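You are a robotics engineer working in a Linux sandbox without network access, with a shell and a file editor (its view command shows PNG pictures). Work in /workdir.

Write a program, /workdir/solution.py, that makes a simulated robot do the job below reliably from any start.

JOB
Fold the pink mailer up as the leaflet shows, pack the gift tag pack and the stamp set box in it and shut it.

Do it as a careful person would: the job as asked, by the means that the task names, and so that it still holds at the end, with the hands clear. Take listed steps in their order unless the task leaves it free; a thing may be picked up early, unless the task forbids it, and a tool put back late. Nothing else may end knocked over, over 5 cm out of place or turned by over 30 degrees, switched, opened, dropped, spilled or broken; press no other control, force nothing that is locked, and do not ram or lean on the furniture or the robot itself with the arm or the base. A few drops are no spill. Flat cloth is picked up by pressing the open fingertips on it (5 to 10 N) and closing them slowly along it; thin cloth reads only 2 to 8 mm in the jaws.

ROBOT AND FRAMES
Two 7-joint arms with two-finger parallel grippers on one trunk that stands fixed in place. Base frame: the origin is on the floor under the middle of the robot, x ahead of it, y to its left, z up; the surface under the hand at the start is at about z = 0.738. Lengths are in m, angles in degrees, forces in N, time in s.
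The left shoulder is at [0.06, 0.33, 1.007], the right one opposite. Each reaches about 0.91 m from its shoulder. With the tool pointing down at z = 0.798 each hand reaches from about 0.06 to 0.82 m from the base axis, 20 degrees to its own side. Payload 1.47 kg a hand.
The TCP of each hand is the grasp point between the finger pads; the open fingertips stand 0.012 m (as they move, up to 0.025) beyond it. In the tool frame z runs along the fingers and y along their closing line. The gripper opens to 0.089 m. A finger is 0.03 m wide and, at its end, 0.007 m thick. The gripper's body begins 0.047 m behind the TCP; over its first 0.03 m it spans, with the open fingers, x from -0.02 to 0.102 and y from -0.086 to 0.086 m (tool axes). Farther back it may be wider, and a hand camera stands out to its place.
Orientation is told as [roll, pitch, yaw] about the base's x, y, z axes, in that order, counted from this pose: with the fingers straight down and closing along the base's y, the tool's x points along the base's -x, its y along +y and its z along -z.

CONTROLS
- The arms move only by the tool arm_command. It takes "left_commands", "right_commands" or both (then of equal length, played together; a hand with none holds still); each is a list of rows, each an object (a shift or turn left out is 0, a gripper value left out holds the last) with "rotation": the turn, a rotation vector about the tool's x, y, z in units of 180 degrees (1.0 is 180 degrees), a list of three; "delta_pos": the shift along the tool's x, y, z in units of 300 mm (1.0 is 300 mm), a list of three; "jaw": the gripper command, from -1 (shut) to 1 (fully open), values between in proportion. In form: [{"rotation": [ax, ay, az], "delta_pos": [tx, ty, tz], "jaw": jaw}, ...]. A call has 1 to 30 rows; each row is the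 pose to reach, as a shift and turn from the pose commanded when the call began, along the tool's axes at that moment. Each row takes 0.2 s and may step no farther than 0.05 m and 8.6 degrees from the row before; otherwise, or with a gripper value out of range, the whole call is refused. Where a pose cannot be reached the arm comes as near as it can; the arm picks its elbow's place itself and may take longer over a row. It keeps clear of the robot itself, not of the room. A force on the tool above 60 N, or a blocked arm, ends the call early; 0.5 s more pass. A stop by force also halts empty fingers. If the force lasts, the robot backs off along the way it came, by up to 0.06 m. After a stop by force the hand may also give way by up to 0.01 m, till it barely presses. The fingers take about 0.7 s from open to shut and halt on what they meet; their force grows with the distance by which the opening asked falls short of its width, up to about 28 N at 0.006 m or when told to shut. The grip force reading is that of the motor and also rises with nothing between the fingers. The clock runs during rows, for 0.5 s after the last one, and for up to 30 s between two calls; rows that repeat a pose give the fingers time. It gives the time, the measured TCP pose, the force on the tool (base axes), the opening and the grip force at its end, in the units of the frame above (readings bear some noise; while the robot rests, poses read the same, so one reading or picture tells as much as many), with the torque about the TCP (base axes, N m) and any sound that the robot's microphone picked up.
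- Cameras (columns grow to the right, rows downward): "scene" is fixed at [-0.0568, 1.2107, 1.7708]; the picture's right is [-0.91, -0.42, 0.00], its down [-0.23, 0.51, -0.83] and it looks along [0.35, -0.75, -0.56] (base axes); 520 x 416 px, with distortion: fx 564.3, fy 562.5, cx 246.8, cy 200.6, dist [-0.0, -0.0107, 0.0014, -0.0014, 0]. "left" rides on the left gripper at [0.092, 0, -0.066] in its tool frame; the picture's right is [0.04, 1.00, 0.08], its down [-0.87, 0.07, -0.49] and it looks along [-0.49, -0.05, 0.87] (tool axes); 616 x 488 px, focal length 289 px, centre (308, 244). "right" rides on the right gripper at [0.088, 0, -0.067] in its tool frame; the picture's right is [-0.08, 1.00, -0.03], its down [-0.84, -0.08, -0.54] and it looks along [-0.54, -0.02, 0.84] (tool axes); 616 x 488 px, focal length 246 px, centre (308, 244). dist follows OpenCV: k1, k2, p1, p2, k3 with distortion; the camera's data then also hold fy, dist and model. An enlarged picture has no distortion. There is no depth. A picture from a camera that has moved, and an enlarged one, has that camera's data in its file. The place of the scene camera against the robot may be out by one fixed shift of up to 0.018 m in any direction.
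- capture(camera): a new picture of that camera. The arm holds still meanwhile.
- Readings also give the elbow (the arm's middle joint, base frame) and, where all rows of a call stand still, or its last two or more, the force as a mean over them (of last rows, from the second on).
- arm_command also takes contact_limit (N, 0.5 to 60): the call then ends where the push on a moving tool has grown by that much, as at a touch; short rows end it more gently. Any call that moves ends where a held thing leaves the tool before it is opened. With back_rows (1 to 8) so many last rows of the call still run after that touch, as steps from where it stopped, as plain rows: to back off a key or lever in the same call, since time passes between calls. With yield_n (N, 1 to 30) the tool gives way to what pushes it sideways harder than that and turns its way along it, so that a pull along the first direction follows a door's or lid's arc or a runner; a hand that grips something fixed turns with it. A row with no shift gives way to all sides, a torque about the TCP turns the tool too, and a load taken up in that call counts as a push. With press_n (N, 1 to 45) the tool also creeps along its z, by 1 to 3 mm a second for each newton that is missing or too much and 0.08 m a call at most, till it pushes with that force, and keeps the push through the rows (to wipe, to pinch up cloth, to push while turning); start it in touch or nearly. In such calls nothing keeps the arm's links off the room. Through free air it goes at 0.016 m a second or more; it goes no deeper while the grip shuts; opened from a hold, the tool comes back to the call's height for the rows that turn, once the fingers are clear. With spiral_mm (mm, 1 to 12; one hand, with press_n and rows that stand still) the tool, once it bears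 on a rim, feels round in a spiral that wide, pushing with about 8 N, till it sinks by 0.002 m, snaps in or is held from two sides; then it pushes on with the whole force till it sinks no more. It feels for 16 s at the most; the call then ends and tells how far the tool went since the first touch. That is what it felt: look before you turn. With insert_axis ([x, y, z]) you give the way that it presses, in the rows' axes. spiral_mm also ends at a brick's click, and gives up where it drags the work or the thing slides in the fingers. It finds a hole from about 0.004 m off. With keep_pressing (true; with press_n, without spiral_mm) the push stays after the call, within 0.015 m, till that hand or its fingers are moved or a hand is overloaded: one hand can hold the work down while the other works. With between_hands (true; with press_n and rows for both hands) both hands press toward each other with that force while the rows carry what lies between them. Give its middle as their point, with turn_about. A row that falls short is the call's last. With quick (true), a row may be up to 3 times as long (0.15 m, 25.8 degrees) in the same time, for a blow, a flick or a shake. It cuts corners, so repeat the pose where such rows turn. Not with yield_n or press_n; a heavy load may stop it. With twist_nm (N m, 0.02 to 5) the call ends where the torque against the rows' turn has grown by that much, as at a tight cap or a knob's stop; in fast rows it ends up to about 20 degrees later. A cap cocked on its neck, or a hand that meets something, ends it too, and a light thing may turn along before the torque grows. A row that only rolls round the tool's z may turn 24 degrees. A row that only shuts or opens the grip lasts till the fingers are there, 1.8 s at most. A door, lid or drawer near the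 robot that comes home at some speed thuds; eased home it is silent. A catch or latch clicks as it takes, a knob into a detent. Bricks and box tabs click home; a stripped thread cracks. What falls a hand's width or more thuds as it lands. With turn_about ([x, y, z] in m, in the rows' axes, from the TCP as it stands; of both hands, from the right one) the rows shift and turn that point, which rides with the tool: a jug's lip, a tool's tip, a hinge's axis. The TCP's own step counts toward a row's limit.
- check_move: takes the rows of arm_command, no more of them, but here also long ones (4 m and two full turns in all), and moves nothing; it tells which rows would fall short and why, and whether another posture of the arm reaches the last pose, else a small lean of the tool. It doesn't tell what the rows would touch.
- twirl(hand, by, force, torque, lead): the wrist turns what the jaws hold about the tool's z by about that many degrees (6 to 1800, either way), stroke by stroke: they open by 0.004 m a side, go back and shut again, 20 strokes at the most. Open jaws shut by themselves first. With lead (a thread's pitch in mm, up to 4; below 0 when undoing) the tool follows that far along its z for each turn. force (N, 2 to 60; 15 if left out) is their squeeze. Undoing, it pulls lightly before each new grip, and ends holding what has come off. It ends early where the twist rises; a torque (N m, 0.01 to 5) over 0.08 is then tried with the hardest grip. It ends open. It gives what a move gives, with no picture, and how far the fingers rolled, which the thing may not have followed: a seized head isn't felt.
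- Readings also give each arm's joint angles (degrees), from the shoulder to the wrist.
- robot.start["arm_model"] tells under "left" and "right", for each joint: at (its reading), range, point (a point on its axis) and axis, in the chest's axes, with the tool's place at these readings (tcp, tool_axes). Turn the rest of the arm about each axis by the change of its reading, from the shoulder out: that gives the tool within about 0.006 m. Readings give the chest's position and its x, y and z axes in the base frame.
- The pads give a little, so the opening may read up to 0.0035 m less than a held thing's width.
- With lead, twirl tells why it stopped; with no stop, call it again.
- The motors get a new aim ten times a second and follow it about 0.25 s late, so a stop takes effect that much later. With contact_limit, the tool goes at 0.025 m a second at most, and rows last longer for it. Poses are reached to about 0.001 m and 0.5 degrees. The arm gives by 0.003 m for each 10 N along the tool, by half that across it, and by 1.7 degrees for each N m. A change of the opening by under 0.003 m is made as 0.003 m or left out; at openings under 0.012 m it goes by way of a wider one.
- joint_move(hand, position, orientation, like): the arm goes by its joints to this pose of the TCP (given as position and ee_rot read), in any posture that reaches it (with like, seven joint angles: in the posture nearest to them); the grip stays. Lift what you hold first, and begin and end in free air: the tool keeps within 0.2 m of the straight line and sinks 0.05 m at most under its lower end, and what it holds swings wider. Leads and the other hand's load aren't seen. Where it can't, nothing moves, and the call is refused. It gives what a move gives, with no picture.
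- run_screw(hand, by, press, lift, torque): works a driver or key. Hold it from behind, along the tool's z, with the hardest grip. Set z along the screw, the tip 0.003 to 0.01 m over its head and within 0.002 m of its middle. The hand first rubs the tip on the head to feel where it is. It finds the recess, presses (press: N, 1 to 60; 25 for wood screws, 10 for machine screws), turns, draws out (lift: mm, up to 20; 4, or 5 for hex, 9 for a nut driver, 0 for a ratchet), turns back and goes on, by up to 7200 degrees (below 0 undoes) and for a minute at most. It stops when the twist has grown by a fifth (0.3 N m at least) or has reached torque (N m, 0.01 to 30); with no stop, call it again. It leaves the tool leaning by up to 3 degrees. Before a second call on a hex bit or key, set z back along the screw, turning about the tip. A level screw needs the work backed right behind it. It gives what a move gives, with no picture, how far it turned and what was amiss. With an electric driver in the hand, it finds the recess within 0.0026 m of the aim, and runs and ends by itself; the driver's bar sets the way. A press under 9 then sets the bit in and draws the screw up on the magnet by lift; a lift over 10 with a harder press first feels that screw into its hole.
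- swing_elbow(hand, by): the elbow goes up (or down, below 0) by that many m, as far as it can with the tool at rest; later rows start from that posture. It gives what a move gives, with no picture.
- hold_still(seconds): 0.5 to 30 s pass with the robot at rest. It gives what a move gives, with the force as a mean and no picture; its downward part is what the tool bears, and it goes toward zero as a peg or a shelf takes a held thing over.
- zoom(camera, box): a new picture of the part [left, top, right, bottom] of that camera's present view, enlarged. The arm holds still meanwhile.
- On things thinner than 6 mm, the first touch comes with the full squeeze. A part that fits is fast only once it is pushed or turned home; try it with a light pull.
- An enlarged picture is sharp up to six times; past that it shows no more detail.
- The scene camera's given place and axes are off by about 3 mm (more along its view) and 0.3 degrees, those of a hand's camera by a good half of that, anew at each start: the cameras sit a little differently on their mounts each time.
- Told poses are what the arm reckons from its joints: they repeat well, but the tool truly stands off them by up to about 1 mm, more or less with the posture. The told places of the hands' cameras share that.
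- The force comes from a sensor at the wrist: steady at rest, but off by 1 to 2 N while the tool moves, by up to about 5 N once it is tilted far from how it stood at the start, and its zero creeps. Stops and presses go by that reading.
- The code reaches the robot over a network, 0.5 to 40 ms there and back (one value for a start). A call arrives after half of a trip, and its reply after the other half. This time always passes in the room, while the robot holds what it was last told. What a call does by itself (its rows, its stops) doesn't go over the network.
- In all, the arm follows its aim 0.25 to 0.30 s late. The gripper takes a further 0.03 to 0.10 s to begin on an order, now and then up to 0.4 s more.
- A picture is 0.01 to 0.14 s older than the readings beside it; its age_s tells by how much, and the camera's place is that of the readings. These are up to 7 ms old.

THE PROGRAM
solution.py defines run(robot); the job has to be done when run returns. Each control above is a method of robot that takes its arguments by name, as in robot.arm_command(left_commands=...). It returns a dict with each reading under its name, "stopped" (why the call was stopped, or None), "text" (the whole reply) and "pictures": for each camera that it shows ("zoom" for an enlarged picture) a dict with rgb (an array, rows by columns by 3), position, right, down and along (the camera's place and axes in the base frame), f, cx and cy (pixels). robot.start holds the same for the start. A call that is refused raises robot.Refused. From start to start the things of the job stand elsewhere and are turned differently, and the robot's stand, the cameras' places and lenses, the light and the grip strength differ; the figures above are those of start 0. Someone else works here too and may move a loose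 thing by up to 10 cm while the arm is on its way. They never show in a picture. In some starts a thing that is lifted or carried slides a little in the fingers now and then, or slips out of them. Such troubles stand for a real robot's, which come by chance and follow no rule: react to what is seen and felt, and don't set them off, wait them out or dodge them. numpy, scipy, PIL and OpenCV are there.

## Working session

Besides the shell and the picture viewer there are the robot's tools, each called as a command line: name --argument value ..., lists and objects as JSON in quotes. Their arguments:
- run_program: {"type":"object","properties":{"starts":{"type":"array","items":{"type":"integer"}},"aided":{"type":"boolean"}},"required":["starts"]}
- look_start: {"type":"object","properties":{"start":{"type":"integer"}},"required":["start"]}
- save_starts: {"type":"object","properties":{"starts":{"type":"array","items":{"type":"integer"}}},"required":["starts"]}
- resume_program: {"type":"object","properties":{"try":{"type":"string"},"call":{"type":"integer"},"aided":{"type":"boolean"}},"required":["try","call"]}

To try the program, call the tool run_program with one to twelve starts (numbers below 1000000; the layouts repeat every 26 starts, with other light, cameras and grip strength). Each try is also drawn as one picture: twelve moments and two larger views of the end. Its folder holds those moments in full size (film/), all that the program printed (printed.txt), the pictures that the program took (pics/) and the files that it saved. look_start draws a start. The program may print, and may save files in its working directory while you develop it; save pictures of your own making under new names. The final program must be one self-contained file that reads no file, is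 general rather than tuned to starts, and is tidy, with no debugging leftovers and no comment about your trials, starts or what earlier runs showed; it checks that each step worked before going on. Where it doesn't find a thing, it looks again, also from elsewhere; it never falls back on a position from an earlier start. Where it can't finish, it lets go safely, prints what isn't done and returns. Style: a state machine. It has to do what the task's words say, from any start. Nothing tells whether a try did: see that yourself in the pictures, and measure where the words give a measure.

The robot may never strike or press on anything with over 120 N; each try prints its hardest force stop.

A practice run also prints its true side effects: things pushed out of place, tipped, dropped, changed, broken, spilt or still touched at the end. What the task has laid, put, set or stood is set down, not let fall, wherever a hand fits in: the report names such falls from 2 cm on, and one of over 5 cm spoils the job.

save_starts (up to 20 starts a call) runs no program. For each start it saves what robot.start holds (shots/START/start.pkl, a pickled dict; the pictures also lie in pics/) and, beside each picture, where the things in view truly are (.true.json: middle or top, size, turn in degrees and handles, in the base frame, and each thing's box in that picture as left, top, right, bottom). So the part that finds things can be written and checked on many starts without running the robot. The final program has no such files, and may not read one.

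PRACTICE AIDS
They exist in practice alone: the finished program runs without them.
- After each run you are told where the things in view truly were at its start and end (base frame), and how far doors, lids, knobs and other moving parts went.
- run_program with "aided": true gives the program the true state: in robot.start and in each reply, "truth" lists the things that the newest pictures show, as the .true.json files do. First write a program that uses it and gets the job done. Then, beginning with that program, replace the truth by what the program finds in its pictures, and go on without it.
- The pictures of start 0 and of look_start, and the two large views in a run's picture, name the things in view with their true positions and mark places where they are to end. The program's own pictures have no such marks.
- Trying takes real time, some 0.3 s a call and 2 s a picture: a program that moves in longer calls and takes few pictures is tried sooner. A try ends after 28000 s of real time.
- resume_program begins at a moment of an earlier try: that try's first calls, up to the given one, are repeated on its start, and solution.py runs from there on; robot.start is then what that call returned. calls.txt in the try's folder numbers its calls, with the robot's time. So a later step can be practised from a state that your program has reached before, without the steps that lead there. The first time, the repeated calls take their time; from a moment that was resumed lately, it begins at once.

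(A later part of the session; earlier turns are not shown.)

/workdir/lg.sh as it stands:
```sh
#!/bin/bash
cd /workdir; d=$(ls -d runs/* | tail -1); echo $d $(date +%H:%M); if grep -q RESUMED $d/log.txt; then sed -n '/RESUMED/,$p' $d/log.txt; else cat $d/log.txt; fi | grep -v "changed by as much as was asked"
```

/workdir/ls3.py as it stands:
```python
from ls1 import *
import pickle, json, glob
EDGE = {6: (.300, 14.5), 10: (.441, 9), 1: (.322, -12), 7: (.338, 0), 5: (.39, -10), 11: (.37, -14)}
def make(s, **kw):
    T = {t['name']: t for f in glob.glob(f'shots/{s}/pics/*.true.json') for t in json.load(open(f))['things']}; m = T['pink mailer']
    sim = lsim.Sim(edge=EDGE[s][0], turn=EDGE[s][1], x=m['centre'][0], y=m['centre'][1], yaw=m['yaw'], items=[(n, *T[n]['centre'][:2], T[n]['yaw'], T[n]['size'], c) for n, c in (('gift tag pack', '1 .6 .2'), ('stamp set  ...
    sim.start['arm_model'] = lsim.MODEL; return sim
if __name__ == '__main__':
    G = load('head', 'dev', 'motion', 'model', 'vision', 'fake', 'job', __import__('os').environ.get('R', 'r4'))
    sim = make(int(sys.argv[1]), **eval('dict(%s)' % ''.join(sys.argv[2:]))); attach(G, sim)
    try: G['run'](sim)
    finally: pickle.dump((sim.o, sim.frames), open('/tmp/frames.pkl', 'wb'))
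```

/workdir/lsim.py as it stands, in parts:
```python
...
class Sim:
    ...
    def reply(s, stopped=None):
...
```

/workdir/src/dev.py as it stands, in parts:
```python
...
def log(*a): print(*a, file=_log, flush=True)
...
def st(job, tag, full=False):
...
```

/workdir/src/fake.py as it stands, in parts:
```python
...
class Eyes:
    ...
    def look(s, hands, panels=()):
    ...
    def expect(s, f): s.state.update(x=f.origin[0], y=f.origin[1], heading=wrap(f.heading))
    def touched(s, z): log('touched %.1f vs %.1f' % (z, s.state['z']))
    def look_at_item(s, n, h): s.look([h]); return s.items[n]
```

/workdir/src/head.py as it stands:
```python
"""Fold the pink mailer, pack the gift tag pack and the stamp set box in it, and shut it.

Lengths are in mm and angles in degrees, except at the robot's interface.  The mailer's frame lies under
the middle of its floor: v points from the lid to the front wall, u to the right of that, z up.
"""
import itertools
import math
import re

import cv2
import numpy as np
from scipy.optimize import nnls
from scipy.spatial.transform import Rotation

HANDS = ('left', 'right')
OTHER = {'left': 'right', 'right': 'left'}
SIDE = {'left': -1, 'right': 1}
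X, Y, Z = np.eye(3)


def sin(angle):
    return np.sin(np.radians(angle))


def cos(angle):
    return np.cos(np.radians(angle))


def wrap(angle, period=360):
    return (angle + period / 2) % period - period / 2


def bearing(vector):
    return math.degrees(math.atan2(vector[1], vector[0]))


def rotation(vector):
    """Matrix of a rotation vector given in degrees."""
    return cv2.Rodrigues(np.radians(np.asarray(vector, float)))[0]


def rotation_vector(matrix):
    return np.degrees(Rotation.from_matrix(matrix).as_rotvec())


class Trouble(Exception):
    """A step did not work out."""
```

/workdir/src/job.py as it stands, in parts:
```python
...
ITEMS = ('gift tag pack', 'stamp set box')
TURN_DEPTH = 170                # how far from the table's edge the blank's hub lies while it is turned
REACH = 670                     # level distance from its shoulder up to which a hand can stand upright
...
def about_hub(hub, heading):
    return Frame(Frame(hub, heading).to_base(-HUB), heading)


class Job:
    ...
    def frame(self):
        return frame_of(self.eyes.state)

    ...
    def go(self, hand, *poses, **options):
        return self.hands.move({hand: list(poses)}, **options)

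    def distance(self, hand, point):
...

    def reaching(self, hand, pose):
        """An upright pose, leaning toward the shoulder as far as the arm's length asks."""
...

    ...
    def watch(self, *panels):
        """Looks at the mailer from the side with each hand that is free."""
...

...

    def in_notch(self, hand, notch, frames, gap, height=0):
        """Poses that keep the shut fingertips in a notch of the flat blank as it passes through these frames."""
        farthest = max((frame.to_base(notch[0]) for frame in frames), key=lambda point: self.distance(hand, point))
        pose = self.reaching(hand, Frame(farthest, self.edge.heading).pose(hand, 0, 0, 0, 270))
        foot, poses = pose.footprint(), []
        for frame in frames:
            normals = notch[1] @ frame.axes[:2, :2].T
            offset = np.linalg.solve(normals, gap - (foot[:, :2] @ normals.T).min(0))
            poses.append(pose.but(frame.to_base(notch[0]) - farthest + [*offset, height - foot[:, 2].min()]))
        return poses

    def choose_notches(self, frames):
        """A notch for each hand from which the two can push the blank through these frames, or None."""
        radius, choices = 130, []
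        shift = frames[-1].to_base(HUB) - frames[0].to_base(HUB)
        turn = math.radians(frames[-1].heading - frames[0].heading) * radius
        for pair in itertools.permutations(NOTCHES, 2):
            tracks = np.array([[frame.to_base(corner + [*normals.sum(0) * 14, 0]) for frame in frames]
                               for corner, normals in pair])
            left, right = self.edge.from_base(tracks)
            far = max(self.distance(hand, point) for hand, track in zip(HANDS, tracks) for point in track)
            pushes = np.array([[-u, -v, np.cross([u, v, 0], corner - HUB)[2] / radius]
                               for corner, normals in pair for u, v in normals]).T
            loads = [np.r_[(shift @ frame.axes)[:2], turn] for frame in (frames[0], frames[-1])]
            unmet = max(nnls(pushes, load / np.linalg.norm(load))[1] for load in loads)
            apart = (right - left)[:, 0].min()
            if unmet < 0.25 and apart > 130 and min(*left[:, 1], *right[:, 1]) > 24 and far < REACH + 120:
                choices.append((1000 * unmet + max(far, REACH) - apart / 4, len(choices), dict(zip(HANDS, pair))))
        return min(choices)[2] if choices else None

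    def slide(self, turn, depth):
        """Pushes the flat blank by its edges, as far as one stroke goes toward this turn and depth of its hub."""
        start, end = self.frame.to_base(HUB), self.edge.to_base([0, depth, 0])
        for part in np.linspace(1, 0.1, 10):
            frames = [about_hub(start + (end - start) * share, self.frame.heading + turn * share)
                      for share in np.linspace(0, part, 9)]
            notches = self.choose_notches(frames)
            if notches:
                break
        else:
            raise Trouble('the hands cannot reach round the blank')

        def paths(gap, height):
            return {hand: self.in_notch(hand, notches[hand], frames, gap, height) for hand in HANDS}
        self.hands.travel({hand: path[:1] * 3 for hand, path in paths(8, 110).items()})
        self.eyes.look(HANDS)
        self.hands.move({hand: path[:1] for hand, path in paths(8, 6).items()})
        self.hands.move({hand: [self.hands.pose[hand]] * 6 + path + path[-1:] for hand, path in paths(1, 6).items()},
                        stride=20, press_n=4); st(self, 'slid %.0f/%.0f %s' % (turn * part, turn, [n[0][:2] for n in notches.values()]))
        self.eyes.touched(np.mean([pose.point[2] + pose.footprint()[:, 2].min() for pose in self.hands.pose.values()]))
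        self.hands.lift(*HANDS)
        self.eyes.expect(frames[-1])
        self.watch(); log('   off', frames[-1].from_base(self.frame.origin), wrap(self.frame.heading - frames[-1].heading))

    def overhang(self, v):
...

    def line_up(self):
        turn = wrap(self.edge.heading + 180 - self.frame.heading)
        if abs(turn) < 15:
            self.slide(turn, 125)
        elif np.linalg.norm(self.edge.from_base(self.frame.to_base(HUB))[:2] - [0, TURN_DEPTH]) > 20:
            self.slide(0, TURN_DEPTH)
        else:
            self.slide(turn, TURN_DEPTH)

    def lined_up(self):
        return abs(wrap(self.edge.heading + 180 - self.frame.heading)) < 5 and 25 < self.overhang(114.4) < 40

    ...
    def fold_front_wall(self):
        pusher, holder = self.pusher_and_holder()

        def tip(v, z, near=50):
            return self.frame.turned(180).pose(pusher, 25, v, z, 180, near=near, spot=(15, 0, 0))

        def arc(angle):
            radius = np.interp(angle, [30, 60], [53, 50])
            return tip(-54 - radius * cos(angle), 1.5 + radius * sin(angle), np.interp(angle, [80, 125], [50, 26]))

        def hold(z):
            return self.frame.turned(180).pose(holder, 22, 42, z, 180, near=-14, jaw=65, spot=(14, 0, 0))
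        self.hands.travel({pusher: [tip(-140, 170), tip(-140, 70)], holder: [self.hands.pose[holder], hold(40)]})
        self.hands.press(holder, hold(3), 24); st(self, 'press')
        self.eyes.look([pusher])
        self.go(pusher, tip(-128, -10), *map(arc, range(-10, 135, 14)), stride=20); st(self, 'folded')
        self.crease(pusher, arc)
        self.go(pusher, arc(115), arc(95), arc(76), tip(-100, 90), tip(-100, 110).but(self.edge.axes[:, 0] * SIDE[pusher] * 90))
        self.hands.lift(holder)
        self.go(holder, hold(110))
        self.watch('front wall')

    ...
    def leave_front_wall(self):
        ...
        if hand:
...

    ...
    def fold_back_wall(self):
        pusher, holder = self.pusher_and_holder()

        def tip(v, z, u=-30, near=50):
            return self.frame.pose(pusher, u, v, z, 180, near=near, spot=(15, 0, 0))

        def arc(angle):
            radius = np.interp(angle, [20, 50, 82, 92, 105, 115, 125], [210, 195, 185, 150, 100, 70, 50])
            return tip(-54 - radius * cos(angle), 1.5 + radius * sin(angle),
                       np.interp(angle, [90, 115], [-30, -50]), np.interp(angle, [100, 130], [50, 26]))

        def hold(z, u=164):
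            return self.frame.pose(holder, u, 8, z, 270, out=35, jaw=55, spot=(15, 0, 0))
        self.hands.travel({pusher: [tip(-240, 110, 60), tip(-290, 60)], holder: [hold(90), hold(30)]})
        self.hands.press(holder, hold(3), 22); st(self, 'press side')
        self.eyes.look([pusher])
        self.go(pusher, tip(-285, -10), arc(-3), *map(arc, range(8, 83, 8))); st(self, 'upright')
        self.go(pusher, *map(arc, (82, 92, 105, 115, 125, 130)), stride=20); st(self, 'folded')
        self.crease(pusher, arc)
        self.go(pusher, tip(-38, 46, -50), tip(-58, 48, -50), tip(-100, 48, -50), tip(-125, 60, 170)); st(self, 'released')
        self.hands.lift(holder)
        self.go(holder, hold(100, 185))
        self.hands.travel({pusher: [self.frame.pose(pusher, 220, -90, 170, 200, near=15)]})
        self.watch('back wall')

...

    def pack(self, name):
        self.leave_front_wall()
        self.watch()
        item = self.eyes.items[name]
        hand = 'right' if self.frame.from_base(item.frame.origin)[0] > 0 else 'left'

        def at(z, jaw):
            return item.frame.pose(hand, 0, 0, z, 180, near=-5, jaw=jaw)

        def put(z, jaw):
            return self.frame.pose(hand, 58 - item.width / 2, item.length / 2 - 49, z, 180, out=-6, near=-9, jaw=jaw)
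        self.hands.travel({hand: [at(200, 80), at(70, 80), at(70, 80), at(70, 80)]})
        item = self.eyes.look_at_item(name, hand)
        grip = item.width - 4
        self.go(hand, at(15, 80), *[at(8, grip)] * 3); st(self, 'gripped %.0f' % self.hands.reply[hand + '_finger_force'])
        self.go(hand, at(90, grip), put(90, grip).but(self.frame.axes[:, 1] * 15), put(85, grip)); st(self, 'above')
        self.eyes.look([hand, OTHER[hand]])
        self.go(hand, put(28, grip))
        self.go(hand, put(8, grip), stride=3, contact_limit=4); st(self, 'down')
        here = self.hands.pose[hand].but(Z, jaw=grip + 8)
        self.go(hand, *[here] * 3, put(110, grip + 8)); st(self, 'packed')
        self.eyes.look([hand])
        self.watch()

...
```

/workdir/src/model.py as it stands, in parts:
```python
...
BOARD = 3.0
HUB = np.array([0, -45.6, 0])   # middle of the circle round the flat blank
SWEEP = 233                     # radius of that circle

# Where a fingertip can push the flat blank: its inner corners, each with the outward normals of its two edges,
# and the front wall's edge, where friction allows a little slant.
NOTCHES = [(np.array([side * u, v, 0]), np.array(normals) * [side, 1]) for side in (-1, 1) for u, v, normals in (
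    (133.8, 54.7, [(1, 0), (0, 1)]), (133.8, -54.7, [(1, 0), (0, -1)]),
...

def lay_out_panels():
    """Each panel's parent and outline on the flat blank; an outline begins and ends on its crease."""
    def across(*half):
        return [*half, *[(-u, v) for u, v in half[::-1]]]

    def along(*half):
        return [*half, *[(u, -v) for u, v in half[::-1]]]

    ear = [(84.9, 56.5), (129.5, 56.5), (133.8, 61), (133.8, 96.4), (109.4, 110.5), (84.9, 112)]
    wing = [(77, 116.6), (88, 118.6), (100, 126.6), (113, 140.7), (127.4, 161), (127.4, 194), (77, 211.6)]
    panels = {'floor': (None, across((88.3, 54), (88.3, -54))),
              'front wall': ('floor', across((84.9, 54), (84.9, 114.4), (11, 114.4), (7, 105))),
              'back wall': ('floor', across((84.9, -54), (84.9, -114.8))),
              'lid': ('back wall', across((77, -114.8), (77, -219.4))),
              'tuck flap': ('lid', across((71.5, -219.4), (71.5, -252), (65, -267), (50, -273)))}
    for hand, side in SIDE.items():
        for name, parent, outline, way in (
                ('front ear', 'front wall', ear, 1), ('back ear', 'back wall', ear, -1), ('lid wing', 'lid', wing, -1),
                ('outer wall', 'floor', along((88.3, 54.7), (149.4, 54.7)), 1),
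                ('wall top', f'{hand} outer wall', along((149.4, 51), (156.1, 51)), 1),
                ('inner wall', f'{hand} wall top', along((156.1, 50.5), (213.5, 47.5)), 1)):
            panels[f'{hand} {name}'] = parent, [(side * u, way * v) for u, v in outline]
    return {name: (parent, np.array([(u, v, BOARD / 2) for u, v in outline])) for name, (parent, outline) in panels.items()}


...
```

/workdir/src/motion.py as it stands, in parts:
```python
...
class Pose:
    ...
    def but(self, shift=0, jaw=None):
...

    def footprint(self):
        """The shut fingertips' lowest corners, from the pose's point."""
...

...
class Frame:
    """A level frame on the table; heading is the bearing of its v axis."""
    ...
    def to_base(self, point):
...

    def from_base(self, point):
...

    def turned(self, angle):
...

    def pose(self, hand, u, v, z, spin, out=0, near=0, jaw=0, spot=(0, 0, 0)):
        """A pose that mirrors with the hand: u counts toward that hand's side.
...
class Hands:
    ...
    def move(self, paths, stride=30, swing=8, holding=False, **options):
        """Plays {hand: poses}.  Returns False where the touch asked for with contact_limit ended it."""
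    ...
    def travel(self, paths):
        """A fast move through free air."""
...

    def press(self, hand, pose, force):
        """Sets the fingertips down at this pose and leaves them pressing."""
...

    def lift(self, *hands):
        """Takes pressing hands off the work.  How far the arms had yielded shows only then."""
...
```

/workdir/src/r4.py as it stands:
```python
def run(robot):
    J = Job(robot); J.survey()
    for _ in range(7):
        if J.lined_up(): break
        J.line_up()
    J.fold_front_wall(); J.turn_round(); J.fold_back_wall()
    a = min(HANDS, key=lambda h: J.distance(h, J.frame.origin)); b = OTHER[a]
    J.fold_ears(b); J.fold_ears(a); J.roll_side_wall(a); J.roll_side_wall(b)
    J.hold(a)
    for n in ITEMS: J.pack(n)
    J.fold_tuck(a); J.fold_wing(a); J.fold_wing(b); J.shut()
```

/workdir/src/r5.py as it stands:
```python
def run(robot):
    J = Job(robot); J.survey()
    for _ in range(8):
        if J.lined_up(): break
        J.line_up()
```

```bash
cd /workdir && ./lg.sh
```

```text
runs/035_start1 06:42
edge [322.3 -48.3 738.3] -13.0
295 -16 -150 (325   63)  | l d376 +++ | r d474 ++B
295 -16  -75 (304   -9)  | l d418 ++B | r d403 ++B
295 -16    0 (284  -81)  | l d468 ++B | r d334 ++B
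295 -16   75 (263 -153)  | l d524 ++B | r d269 ++B
295 -16  150 (242 -226)  | l d585 +BB | r d210 OBO
295   0 -150 (295  150)  | l d296 OOO | r d534 ++B
295   0  -75 (295   75)  | l d347 ++B | r d468 ++B
left hand would fall short: row 5, 6 (row 5: the arm would meet the robot's body; short by 0.004 m and 0.0 degrees; another posture of the arm reaches the last pose)
right hand would fall short: row 5, 6 (row 5: the arm would meet the robot's body; short by 0.004 m and 0.0 degrees; another posture of the arm reaches the last pose)
295   0    0 (295    0)  | l d405 ++B | r d405 ++B
295   0   75 (295  -75)  | l d468 ++B | r d347 ++B
295   0  150 (295 -150)  | l d534 ++B | r d296 OOO
295  16 -150 (242  226)  | l d210 OBB | r d585 OOO
295  16  -75 (263  153)  | l d269 ++B | r d524 ++B
295  16    0 (284   81)  | l d334 ++B | r d468 ++B
295  16   75 (304    9)  | l d403 ++B | r d418 ++B
295  16  150 (325  -63)  | l d474 ++B | r d376 +++
330 -16 -150 (359   53)  | l d407 +++ | r d486 +++
330 -16  -75 (338  -19)  | l d446 +++ | r d417 +++
330 -16    0 (317  -91)  | l d493 ++B | r d351 ++B
330 -16   75 (297 -163)  | l d547 ++B | r d290 ++O
330 -16  150 (276 -235)  | l d605 ++B | r d236 O??
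330   0 -150 (330  150)  | l d324 BOO | r d551 +++
330   0  -75 (330   75)  | l d371 ++B | r d487 +++
left hand would fall short: row 5 (row 5: the arm would meet the robot's body; short by 0.004 m and 0.0 degrees; another posture of the arm reaches the last pose)
right hand would fall short: row 5 (row 5: the arm would meet the robot's body; short by 0.004 m and 0.0 degrees; another posture of the arm reaches the last pose)
330   0    0 (330    0)  | l d426 ++B | r d426 ++B
330   0   75 (330  -75)  | l d487 ++B | r d371 ++B
330   0  150 (330 -150)  | l d551 ++B | r d324 +OO
330  16 -150 (276  235)  | l d236 O?? | r d605 OOO
330  16  -75 (297  163)  | l d290 ++B | r d547 OOO
330  16    0 (317   91)  | l d351 ++B | r d493 ++B
330  16   75 (338   19)  | l d417 ++B | r d446 +++
330  16  150 (359  -53)  | l d486 +++ | r d407 +++
real time 60
```

```bash
cd /workdir && python3 - <<'E'
import re
s = open('src/job.py').read()
s = s.replace("""        self.hands.move({hand: path[:1] for hand, path in paths(8, 6).items()})
        self.hands.move({hand: [self.hands.pose[hand]] * 6 + path + path[-1:] for hand, path in paths(1, 6).items()},
                        stride=20, press_n=4); st(self, 'slid %.0f/%.0f %s' % (turn * part, turn, [n[0][:2] for n in notches.values()]))
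        self.eyes.touched(np.mean([pose.point[2] + pose.footprint()[:, 2].min() for pose in self.hands.pose.values()]))
""", """        self.hands.move({hand: path[:1] for hand, path in paths(8, 7).items()})
        self.hands.move({hand: [self.hands.pose[hand]] * 7 for hand in HANDS}, press_n=3)
        height = {hand: pose.point[2] + pose.footprint()[:, 2].min() for hand, pose in self.hands.pose.items()}
        self.eyes.touched(min(height.values())); log(height)
        self.hands.move({hand: [pose.but(Z * (height[hand] - start[2])) for pose in path + path[-1:]] for hand, path in paths(2, 0).items()},
                        stride=6, press_n=3); st(self, 'slid %.0f/%.0f %s' % (turn * part, turn, [n[0][:2] for n in notches.values()]))
""")
s = s.replace("""            far = max(self.distance(hand, point) for hand, track in zip(HANDS, tracks) for point in track)
""", """            reaches = [self.distance(hand, point) for hand, track in zip(HANDS, tracks) for point in track]
""")
s = s.replace("""and far < REACH + 120:
                choices.append((1000 * unmet + max(far, REACH) - apart / 4,""", """and max(reaches) < REACH + 120:
                strain = max(*reaches, REACH) - min(*reaches, 320)
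                choices.append((1000 * unmet + strain - apart / 4,""")
s = s.replace("self.slide(turn, 125)", "self.slide(turn, 129)").replace("25 < self.overhang(114.4) < 40", "22 < self.overhang(114.4) < 38")
s = s.replace("""        def tip(v, z, near=50):
            return self.frame.turned""", """        def tip(v, z, near=33):
            return self.frame.turned""")
s = s.replace("radius = np.interp(angle, [30, 60], [53, 50])", "radius = np.interp(angle, [30, 60], [52, 50])")
s = s.replace("np.interp(angle, [80, 125], [50, 26]))", "np.interp(angle, [30, 80, 125], [33, 45, 26]))")
s = s.replace("{pusher: [tip(-140, 170), tip(-140, 70)]", "{pusher: [tip(-128, 170), tip(-128, 70)]")
s = s.replace("tip(-128, -10), *map(arc, range(-10, 135, 14))", "tip(-124, -14), *map(arc, range(-16, 135, 15))")
s = s.replace("def tip(v, z, u=-30, near=50):", "def tip(v, z, u=-30, near=50):").replace("np.interp(angle, [100, 130], [50, 26]))", "np.interp(angle, [40, 85, 100, 130], [33, 50, 50, 26]))")
s = s.replace("[tip(-240, 110, 60), tip(-290, 60)]", "[tip(-240, 110, 60, 33), tip(-286, 60, near=33)]").replace("tip(-285, -10), arc(-3)", "tip(-283, -15, near=33), arc(-4.5)")
s = s.replace("""    def pack(self, name):
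        self.leave_front_wall()
        self.watch()
        item = self.eyes.items[name]
        hand = 'right' if self.frame.from_base(item.frame.origin)[0] > 0 else 'left'

        def at(z, jaw):
            return item.frame.pose(hand, 0, 0, z, 180, near=-5, jaw=jaw)

        def put(z, jaw):
            return self.frame.pose(hand, 58 - item.width / 2, item.length / 2 - 49, z, 180, out=-6, near=-9, jaw=jaw)
        self.hands.travel({hand: [at(200, 80), at(70, 80), at(70, 80), at(70, 80)]})
        item = self.eyes.look_at_item(name, hand)
        grip = item.width - 4
        self.go(hand, at(15, 80), *[at(8, grip)] * 3); st(self, 'gripped %.0f' % self.hands.reply[hand + '_finger_force'])
        self.go(hand, at(90, grip), put""", """    def take(self, name):
        item = self.eyes.items[name]
        hand = 'right' if self.bench.from_base(item.frame.origin)[0] > 0 else 'left'

        def at(z, jaw):
            return item.frame.pose(hand, 0, 0, z, 180, near=-5, jaw=jaw)
        self.hands.travel({hand: [at(200, 80), at(70, 80), at(70, 80), at(70, 80)]})
        item = self.eyes.look_at_item(name, hand)
        self.go(hand, at(15, 80), *[at(8, item.width - 4)] * 3); st(self, 'gripped %.0f' % self.hands.reply[hand + '_finger_force'])
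        return hand, item

    def way_out(self, name):
        \"\"\"The shift that takes this item out of the circle that the blank sweeps as it is turned.\"\"\"
        item = self.eyes.items[name]
        corners = item.frame.to_base([(u * item.width / 2, v * item.length / 2, 0) for u in (-1, 1) for v in (-1, 1)])
        u, v, _ = self.edge.from_base(corners).T
        lack = np.sqrt(np.maximum((SWEEP + 8) ** 2 - (v - TURN_DEPTH) ** 2, 0)) - abs(u)
        return self.edge.axes[:, 0] * np.sign(u.sum()) * max(lack.max(), 0)

    def clear(self, name):
        hand, item = self.take(name)
        held, shift = self.hands.pose[hand], self.way_out(name)
        shift *= 1 + 6 / np.linalg.norm(shift)
        self.go(hand, held.but(Z * 5), held.but(Z * 5 + shift))
        self.go(hand, held.but(shift), stride=2.5)
        self.go(hand, *[held.but(shift + Z * 5, 80)] * 2, held.but(shift + Z * 60, 80)); st(self, 'cleared')
        self.watch()

    def pack(self, name):
        self.leave_front_wall()
        self.watch()
        hand, item = self.take(name)
        grip = item.width - 4

        def put(z, jaw):
            return self.frame.pose(hand, 58 - item.width / 2, item.length / 2 - 49, z, 180, out=-6, near=-9, jaw=jaw)
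        self.go(hand, self.hands.pose[hand].but(Z * 80), put""")
open('src/job.py','w').write(s)
r = open('src/r4.py').read().replace("    for _ in range(7):", "    for n in ITEMS:\n        if np.linalg.norm(J.way_out(n)) > 0: J.clear(n)\n    for _ in range(7):")
open('src/r4.py','w').write(r)
E
(python3 ls3.py 10 mut=.6,muf=.6 2>&1 | tail -3; cut -c1-190 log.txt | head -70); cat ls1.py
```

```text
  File "<string>", line 558, in go
  File "<string>", line 233, in move
Trouble: force limit
import sys, numpy as np, lsim, math
def load(*files):
    G = {}; exec(''.join(open('src/' + f + '.py').read() for f in files), G); G['log'] = print; return G
def attach(G, sim, quiet=False):
    def hook(tag):
        odd = {k: v for k, v in sim.touch.items() if v > .05 and (k[0].split(':')[1][:3] not in ('pad', 'tip') or ':' in k[1] or k[1] == 'table')}
        if odd or sim.warn: print('      !', ' '.join('%s/%s=%.0f' % (k[0][0] + k[0][k[0].index(':'):], G['short'](k[1]), v) for k, v in odd.items()), *sim.warn)
        sim.touch = {}; sim.warn = set(); sim.frames.append(('%d %s' % (len(sim.frames), tag), sim.d.qpos.copy())); G['CALL'][0] = len(sim.frames)
    G['HOOK'].append(hook)
if __name__ == '__main__':
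    G = load('head', 'dev', 'motion', 'job1', 'r1')
    sim = lsim.Sim(edge=.345, x=.512, y=.016, yaw=-84); attach(G, sim)
    try: G['run'](sim)
    finally:
        import pickle; pickle.dump((sim.o, sim.frames), open('/tmp/frames.pkl', 'wb'))
```

```bash
cd /workdir && (python3 ls3.py 10 mut=.6,muf=.6 > /tmp/a.txt 2>&1 & python3 ls3.py 6 > /tmp/b.txt 2>&1; wait); cut -c1-200 /tmp/a.txt | grep -v look | head -70; echo; cut -c1-200 /tmp/b.txt | head -24
```

```text
edge [428.6 113.  744.8] 9
#0 8s gripped 18 L:F(1 0 2)e(0 0 1) L:w43.9 M(684 129 746) -23 t0
#1 12s cleared M(684 129 746) -23 t0
touched 746.5 vs 744.8
{'left': np.float64(746.4539276812359), 'right': np.float64(746.4772124865978)}
#2 21s slid 0/0 [array([ -71.5, -213.5]), array([133.8,  54.7])] L:F(-1 1 3)e(0 0 0) R:F(-0 2 2)e(0 0 0) M(644 122 746) -23 t0
      ! l:tipb/table=17 r:tipa/table=20 l:tipa/table=18
   off [-1.6  4.8  0. ] -0.4000000000000057
touched 746.5 vs 744.8
{'left': np.float64(746.4861954842468), 'right': np.float64(746.6455181179815)}
#3 38s slid -74/-148 [array([-133.8,  -54.7]), array([ 65, 113])] L:F(-1 -1 3)e(0 0 0) R:F(0 2 4)e(0 0 0) M(638 64 746) -65 t0
      ! l:tipb/table=23 r:tipa/table=5
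   off [-48.3  24.6   0. ] 31.80000000000001
touched 746.5 vs 744.8
{'left': np.float64(746.4544882934433), 'right': np.float64(746.4544925033586)}
#4 48s slid 0/0 [array([ -71.5, -213.5]), array([ 65, 113])] L:F(-0 1 3)e(0 0 0) R:F(-0 2 3)e(0 0 0) M(616 97 746) -65 t0
      ! r:tipa/table=19 r:tipb/table=17 l:tipa/table=18 l:tipb/table=19
   off [0.6 1.  0. ] 0.30000000000001137
touched 746.5 vs 744.8
{'left': np.float64(746.4544848060025), 'right': np.float64(746.4544855982945)}
#5 62s slid -42/-106 [array([  71.5, -213.5]), array([ 65, 113])] L:F(-2 -3 2)e(0 0 0) R:F(2 3 2)e(0 0 0) M(608 94 746) -100 t0
      ! r:tipa/table=14 r:tipb/table=17 l:tipa/table=17 l:tipb/table=15
   off [-25.   -6.1   0. ] 7.359999999999985
touched 746.5 vs 744.8
{'left': np.float64(746.4544795052024), 'right': np.float64(746.6871755579132)}
#6 79s slid -71/-71 [array([  94.5, -119. ]), array([-133.8,   54.7])] L:F(-2 1 3)e(0 0 0) R:F(2 -1 3)e(0 0 0) M(645 108 747) -133 t0
      ! l:tipb/table=14 r:tipb/table=1 l:tipa/table=16 r:tipa/table=20
   off [-38.9 -88.9   0. ] 38.19999999999996
touched 746.5 vs 744.8
{'left': np.float64(746.4565747412101), 'right': np.float64(746.5206906878651)}
#7 91s slid 0/0 [array([  71.5, -213.5]), array([-133.8,   54.7])] L:F(1 2 3)e(0 0 0) R:F(2 1 3)e(-0 0 0) M(580 102 746) -136 t0
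      ! l:tipa/table=4 l:tipb/table=17 r:tipa/table=4
   off [-13.6  -6.5   0. ] -3.0999999999999943
touched 746.5 vs 744.8
{'left': np.float64(746.4544872688317), 'right': np.float64(746.4544882333445)}
#8 104s slid -35/-35 [array([133.8, -54.7]), array([-133.8,   54.7])] L:F(-2 0 3)e(0 0 0) R:F(3 -1 3)e(0 0 0) M(553 132 746) -169 t0
      ! l:tipa/table=12 r:tipa/table=19 r:tipb/table=17 l:tipb/table=9
   off [ 0.2 -1.5  0. ] 2.0000000000000284
#9 111s press R:F(-0 4 24)e(0 0 0) M(553 133 746) -169 t0
      !  IK right
Traceback (most recent call last):
  File "/workdir/ls3.py", line 11, in <module>
    try: G['run'](sim)
         ~~~~~~~~^^^^^
  File "<string>", line 918, in run
  File "<string>", line 689, in fold_front_wall
  File "<string>", line 558, in go
  File "<string>", line 233, in move
Trouble: force limit

edge [267.3 164.7 744.8] 14.5
touched 746.5 vs 744.8
{'left': np.float64(746.4539276814113), 'right': np.float64(746.4539276805763)}
#0 13s slid 0/0 [array([  71.5, -213.5]), array([-133.8,   54.7])] L:F(1 2 3)e(0 0 0) R:F(2 1 3)e(0 0 0) M(420 168 746) -121 t0
      ! l:tipa/table=15 l:tipb/table=13 r:tipa/table=11 r:tipb/table=14
   off [-6.1 -5.6  0. ] -3.3000000000000114
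touched 746.5 vs 744.8
{'left': np.float64(746.4544880735469), 'right': np.float64(746.4544904302522)}
#1 28s slid -44/-44 [array([  94.5, -119. ]), array([-133.8,   54.7])] L:F(-1 0 3)e(0 0 0) R:F(1 0 3)e(0 0 0) M(400 204 746) -161 t0
      ! l:tipb/table=10 r:tipa/table=14 r:tipb/table=14 l:tipa/table=12
   off [  4.8 -13.3   0. ] 4.5
touched 746.5 vs 744.8
{'left': np.float64(746.4544857996821), 'right': np.float64(746.4544870022248)}
#2 40s slid -4/-4 [array([133.8, -54.7]), array([-133.8,  -54.7])] L:F(-0 2 3)e(0 0 0) R:F(-0 1 3)e(0 0 0) M(352 189 747) -166 t0
      ! r:tipa/table=14 r:tipb/table=13 l:tipa/table=11 l:tipb/table=9
   off [ 2.  -3.7  0. ] 0.0
#3 47s press L:F(-0 4 24)e(0 0 0) M(351 188 746) -166 t0
      ! l:tipb/table=4 r:tipa/table=2 r:tipb/table=0
#4 51s folded L:F(0 4 24)e(0 0 -0) R:F(1 -12 7)e(0 -4 2) M(352 188 746) -165 t0 fw=130 lfe=-7 rfe=-7
#5 60s held 140 L:F(-1 6 23)e(-0 1 -0) R:F(1 -17 25)e(0 -6 8) M(354 189 746) -164 t0 fw=134 lfe=-13 rfe=-13
  #6 look z=745 x=354 y=189 heading=-164 fw=80
#6 73s gripped L:F(0 -0 2)e(0 -0 1) M(354 189 746) -164 t0 fw=80 lfe=-0 rfe=-0
#7 79s turned L:F(-0 -1 1)e(0 -0 0) M(500 225 746) 14 t0 fw=100
  #8 look z=745 x=488 y=221 heading=15 fw=80
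```

```bash
cd /workdir && python3 - <<'E'
s = open('src/job.py').read()
a, b = s.index("    def in_notch("), s.index("    def lined_up(")
s = s[:a] + '''    def at_rim(self, hand, rim, frames, gap, height=0):
        """Poses that keep the shut fingertips beside a stretch of the flat blank's rim as it passes through frames."""
        spot, normal = rim
        farthest = max((frame.to_base(spot) for frame in frames), key=lambda point: self.distance(hand, point))
        pose = self.reaching(hand, Frame(farthest, self.edge.heading).pose(hand, 0, 0, 0, 270))
        foot, poses = pose.footprint(), []
        for frame in frames:
            outward = frame.axes @ normal
            offset = outward * (gap - (foot @ outward).min()) + Z * (height - foot[:, 2].min())
            poses.append(pose.but(frame.to_base(spot) - farthest + offset))
        return poses

    def slide(self, frames, rims, pivots):
        """Pushes the flat blank through these frames by its rim, {hand: stretch}, about {hand: pose} that pin it."""
        def paths(gap, height):
            return {hand: self.at_rim(hand, rim, frames, gap, height) for hand, rim in rims.items()}
        self.hands.travel({**{hand: path[:1] * 3 for hand, path in paths(8, 110).items()},
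                           **{hand: [pose.but(Z * 110)] for hand, pose in pivots.items()}})
        self.eyes.look(HANDS)
        for hand, pose in pivots.items():
            self.hands.press(hand, pose, 4)
        self.hands.move({hand: path[:1] for hand, path in paths(8, 7).items()})
        self.hands.move({hand: [self.hands.pose[hand]] * 7 for hand in rims}, press_n=4)
        height = {hand: self.hands.pose[hand].point[2] + self.hands.pose[hand].footprint()[:, 2].min() for hand in rims}
        self.eyes.touched(min(height.values()))
        self.hands.move({hand: [pose.but(Z * (height[hand] - frames[0].origin[2])) for pose in path + path[-1:]]
                         for hand, path in paths(0, 0).items()}, stride=7, press_n=4); st(self, 'slid %.0f %s' % (frames[-1].heading - frames[0].heading, {h: n[0][:2] for h, n in rims.items()}))
        self.hands.lift(*HANDS)
        self.eyes.expect(frames[-1])
        self.watch(); log('   off', frames[-1].from_base(self.frame.origin), round(wrap(self.frame.heading - frames[-1].heading)), 'hub', self.edge.from_base(self.frame.to_base(HUB)))

    def swivel(self, turn):
        """Turns the flat blank about a pinned point, as far as one stroke goes, and so draws it to TURN_DEPTH."""
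        hub = self.frame.to_base(HUB)
        shift = (self.edge.to_base([0, TURN_DEPTH, 0]) - hub) * [1, 1, 0]
        most = 50 if np.linalg.norm(shift) > 25 else 180
        for angle in np.arange(min(abs(turn), most), 10, -8) * np.sign(turn):
            arm = shift / 2 + np.cross(Z, shift) / 2 / math.tan(math.radians(angle / 2))
            pole = hub + arm * min(1, CORE / np.linalg.norm(arm))
            frames = [Frame(pole + rotation(Z * part) @ (self.frame.origin - pole), self.frame.heading + part)
                      for part in np.linspace(0, angle, 12)]
            for hand, (spot, normal) in itertools.product(HANDS, RIMS):
                track = np.array([frame.to_base(spot + 14 * normal) for frame in frames])
                lever = np.cross(self.frame.axes @ normal, track[0] - pole)[2] * np.sign(turn)
                if (lever > 150 and ((track - pole) @ self.edge.axes[:, 0] * SIDE[hand]).min() > 0
                        and self.edge.from_base(track)[:, 1].min() > 24
                        and all(280 < self.distance(hand, point) < REACH + 60 for point in track)):
                    pin = Frame(pole, self.edge.heading).pose(OTHER[hand], 0, 0, BOARD, 270, out=20, spot=(15, 0, 0))
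                    return self.slide(frames, {hand: (spot, normal)}, {OTHER[hand]: pin})
        raise Trouble('the hands cannot reach round the blank')

    def overhang(self, v):
        return -self.edge.from_base(self.frame.to_base([0, v, 0]))[1]

    def line_up(self):
        turn = wrap(self.edge.heading + 180 - self.frame.heading)
        if abs(turn) > 15:
            return self.swivel(turn)
        start = self.frame.to_base(HUB)
        end = self.edge.to_base([self.edge.from_base(start)[0], 129, 0])
        frames = [about_hub(start + (end - start) * share, self.frame.heading + turn * share) for share in np.linspace(0, 1, 5)]
        self.slide(frames, {hand: (np.array([-SIDE[hand] * 175, -50, 0]), -Y) for hand in HANDS}, {})

''' + s[b:]
open('src/job.py','w').write(s)
m = open('src/model.py').read()
a, b = m.index("\n\n# Where a fingertip"), m.index("\n\ndef lay_out")
m = m[:a] + '''CORE = 88                       # radius of the part round the hub on which a fingertip finds room

# Straight stretches of the flat blank's rim that a fingertip can push on, each with its outward normal.
RIMS = [(np.array([side * u, v, 0]), normal * [side, 1, 0]) for u, v, normal in (
    (182, 49.5, Y), (182, -49.5, -Y), (71.5, -241, X)) for side in (-1, 1)]
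''' + m[b:]
open('src/model.py','w').write(m)
h = open('src/head.py').read().replace("from scipy.optimize import nnls\n", ""); open('src/head.py','w').write(h)
open('src/r5.py','w').write(open('src/r4.py').read().split("    J.fold_front_wall")[0])
E
export R=r5; (python3 ls3.py 10 mut=.6,muf=.6 > /tmp/a.txt 2>&1 & python3 ls3.py 6 > /tmp/b.txt 2>&1; wait;  python3 ls3.py 5 mut=.7,muf=.5 > /tmp/c.txt 2>&1 & python3 ls3.py 1 > /tmp/d.txt 2>&1; wait); for f in a b c d; do cut -c1-170 /tmp/$f.txt | grep -v -e '!' -e touched; done
```

```text
edge [428.6 113.  744.8] 9
#0 8s gripped 18 L:F(1 0 2)e(0 0 1) L:w43.9 M(684 129 746) -23 t0
#1 12s cleared M(684 129 746) -23 t0
#2 29s slid -42 {'right': array([182. ,  49.5])} L:F(-1 -1 4)e(-0 -0 -0) R:F(1 3 4)e(0 0 0) M(619 123 746) -58 t0
   off [-13.3 -21.8   0. ] 7 hub [-22.8 171.6   0. ]
#3 42s slid -17 {'left': array([-182. ,  -49.5])} L:F(-0 -2 4)e(0 0 0) R:F(-0 1 4)e(-0 0 -0) M(617 114 747) -63 t0
   off [-13.5 -15.5   0. ] 12 hub [-14.9 172.7   0. ]
#4 66s slid -108 {'left': array([  71.5, -241. ])} L:F(1 -2 4)e(0 0 0) R:F(-0 0 4)e(-0 -0 -0) M(617 106 746) -86 t0
   off [-36.  -60.5   0. ] 85 hub [ -9.4 188.8   0. ]
#5 86s slid -85 {'left': array([  71.5, -241. ])} L:F(1 -2 3)e(0 0 0) R:F(-0 0 4)e(-0 -0 -0) M(617 105 746) -89 t0
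   off [-37.  -60.1   0. ] 82 hub [ -8.1 191.1   0. ]
#6 106s slid -82 {'left': array([  71.5, -241. ])} L:F(2 -2 4)e(0 0 0) R:F(-0 0 4)e(-0 -0 -0) M(616 104 746) -93 t0
   off [-38.4 -58.9   0. ] 78 hub [ -6.2 192.9   0. ]
#7 127s slid -78 {'left': array([  71.5, -241. ])} L:F(-1 0 3)e(0 0 0) R:F(0 -0 4)e(0 0 -0) M(614 102 746) -97 t0
   off [-39.8 -57.5   0. ] 74 hub [ -4.2 194.2   0. ]
#8 146s slid -74 {'left': array([  71.5, -241. ])} L:F(-1 1 4)e(0 0 0) R:F(0 -0 4)e(0 0 0) M(614 101 746) -99 t0
   off [-40.9 -56.3   0. ] 72 hub [ -2.4 195.    0. ]
edge [267.3 164.7 744.8] 14.5
#0 17s slid -48 {'left': array([  71.5, -241. ])} L:F(-2 2 5)e(0 0 0) R:F(1 -0 4)e(0 0 -0) M(401 183 746) -162 t0
   off [-15.6  -9.1   0. ] 4 hub [ 12.5 179.9   0. ]
#1 28s slid -4 {'left': array([175, -50]), 'right': array([-175,  -50])} L:F(0 2 5)e(0 0 0) R:F(0 2 4)e(0 0 0) M(353 173 746) -166 t0
   off [-0.8 -1.5  0. ] 0 hub [ 13.3 130.5   0. ]
edge [ 371.  -142.   744.8] -10
#0 8s gripped 18 R:F(-1 0 2)e(-0 0 1) R:w46.9 M(579 -221 746) -124 t0
#1 12s cleared M(579 -221 746) -124 t0
#2 29s slid -50 {'right': array([-182. ,  -49.5])} L:F(-1 -1 5)e(-0 -1 -0) R:F(2 2 4)e(0 0 0) M(484 -186 747) -170 t0
   off [-8.2 10.9  0. ] 4 hub [  7.9 160.8   0. ]
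#3 42s slid -20 {'right': array([-182. ,  -49.5])} L:F(-0 -1 5)e(0 -0 -0) R:F(2 5 6)e(0 0 0) M(472 -170 746) 177 t0
   off [-9.8 20.1  0. ] 7 hub [  4.3 149.6   0. ]
#4 52s slid -7 {'left': array([175, -50]), 'right': array([-175,  -50])} L:F(-1 3 4)e(0 0 0) R:F(0 3 4)e(0 0 0) M(455 -161 747) 170 t0
   off [ 0.1 -1.7  0. ] 0 hub [  4.3 130.7   0. ]
edge [318.2 -51.9 744.8] -12
#0 8s gripped 18 L:F(-1 -0 2)e(-0 -0 1) L:w48.9 M(556 -149 746) -100 t0
#1 12s cleared M(556 -149 746) -100 t0
#2 29s slid -50 {'right': array([-182. ,  -49.5])} L:F(-0 -1 5)e(-0 -1 -0) R:F(2 2 5)e(0 0 0) M(451 -135 746) -145 t0
   off [-19.4  12.9   0. ] 5 hub [ 20.4 177.6   0. ]
#3 46s slid -47 {'right': array([-182. ,  -49.5])} L:F(-0 -1 4)e(0 -0 0) R:F(2 2 3)e(0 0 0) M(417 -86 746) 175 t0
   off [-13.   20.4   0. ] 7 hub [  7.4 149.3   0. ]
#4 56s slid -7 {'left': array([175, -50]), 'right': array([-175,  -50])} L:F(-1 2 4)e(0 0 0) R:F(0 2 4)e(0 0 0) M(400 -77 746) 168 t0
   off [-0.2 -1.5  0. ] 0 hub [  7.7 130.5   0. ]
```

```bash
cd /workdir && grep -n "table" lsim.py | cut -c1-420; grep -n "def swivel" -A3 src/job.py; grep '!' /tmp/a.txt | cut -c1-150
```

```text
73:    W = f'<geom name="table" type="box" pos="{r * math.cos(a)} {r * math.sin(a)} {TZ - .015}" euler="0 0 {o["turn"]}" size=".4 .7 .015" rgba=".85 .82 .7 1"/>' + body('floor') + hand('left', 2) + hand('right', 4) + items
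88:    def swivel(self, turn):
89-        """Turns the flat blank about a pinned point, as far as one stroke goes, and so draws it to TURN_DEPTH."""
90-        hub = self.frame.to_base(HUB)
91-        shift = (self.edge.to_base([0, TURN_DEPTH, 0]) - hub) * [1, 1, 0]
      ! r:tipa/table=24 r:tipb/table=20
      ! r:tipa/table=3 l:tipb/table=12
      ! l:tipb/table=38
      ! l:tipb/table=27
      ! l:tipb/table=10
      ! l:tipb/table=3
      ! l:tipb/table=2
```

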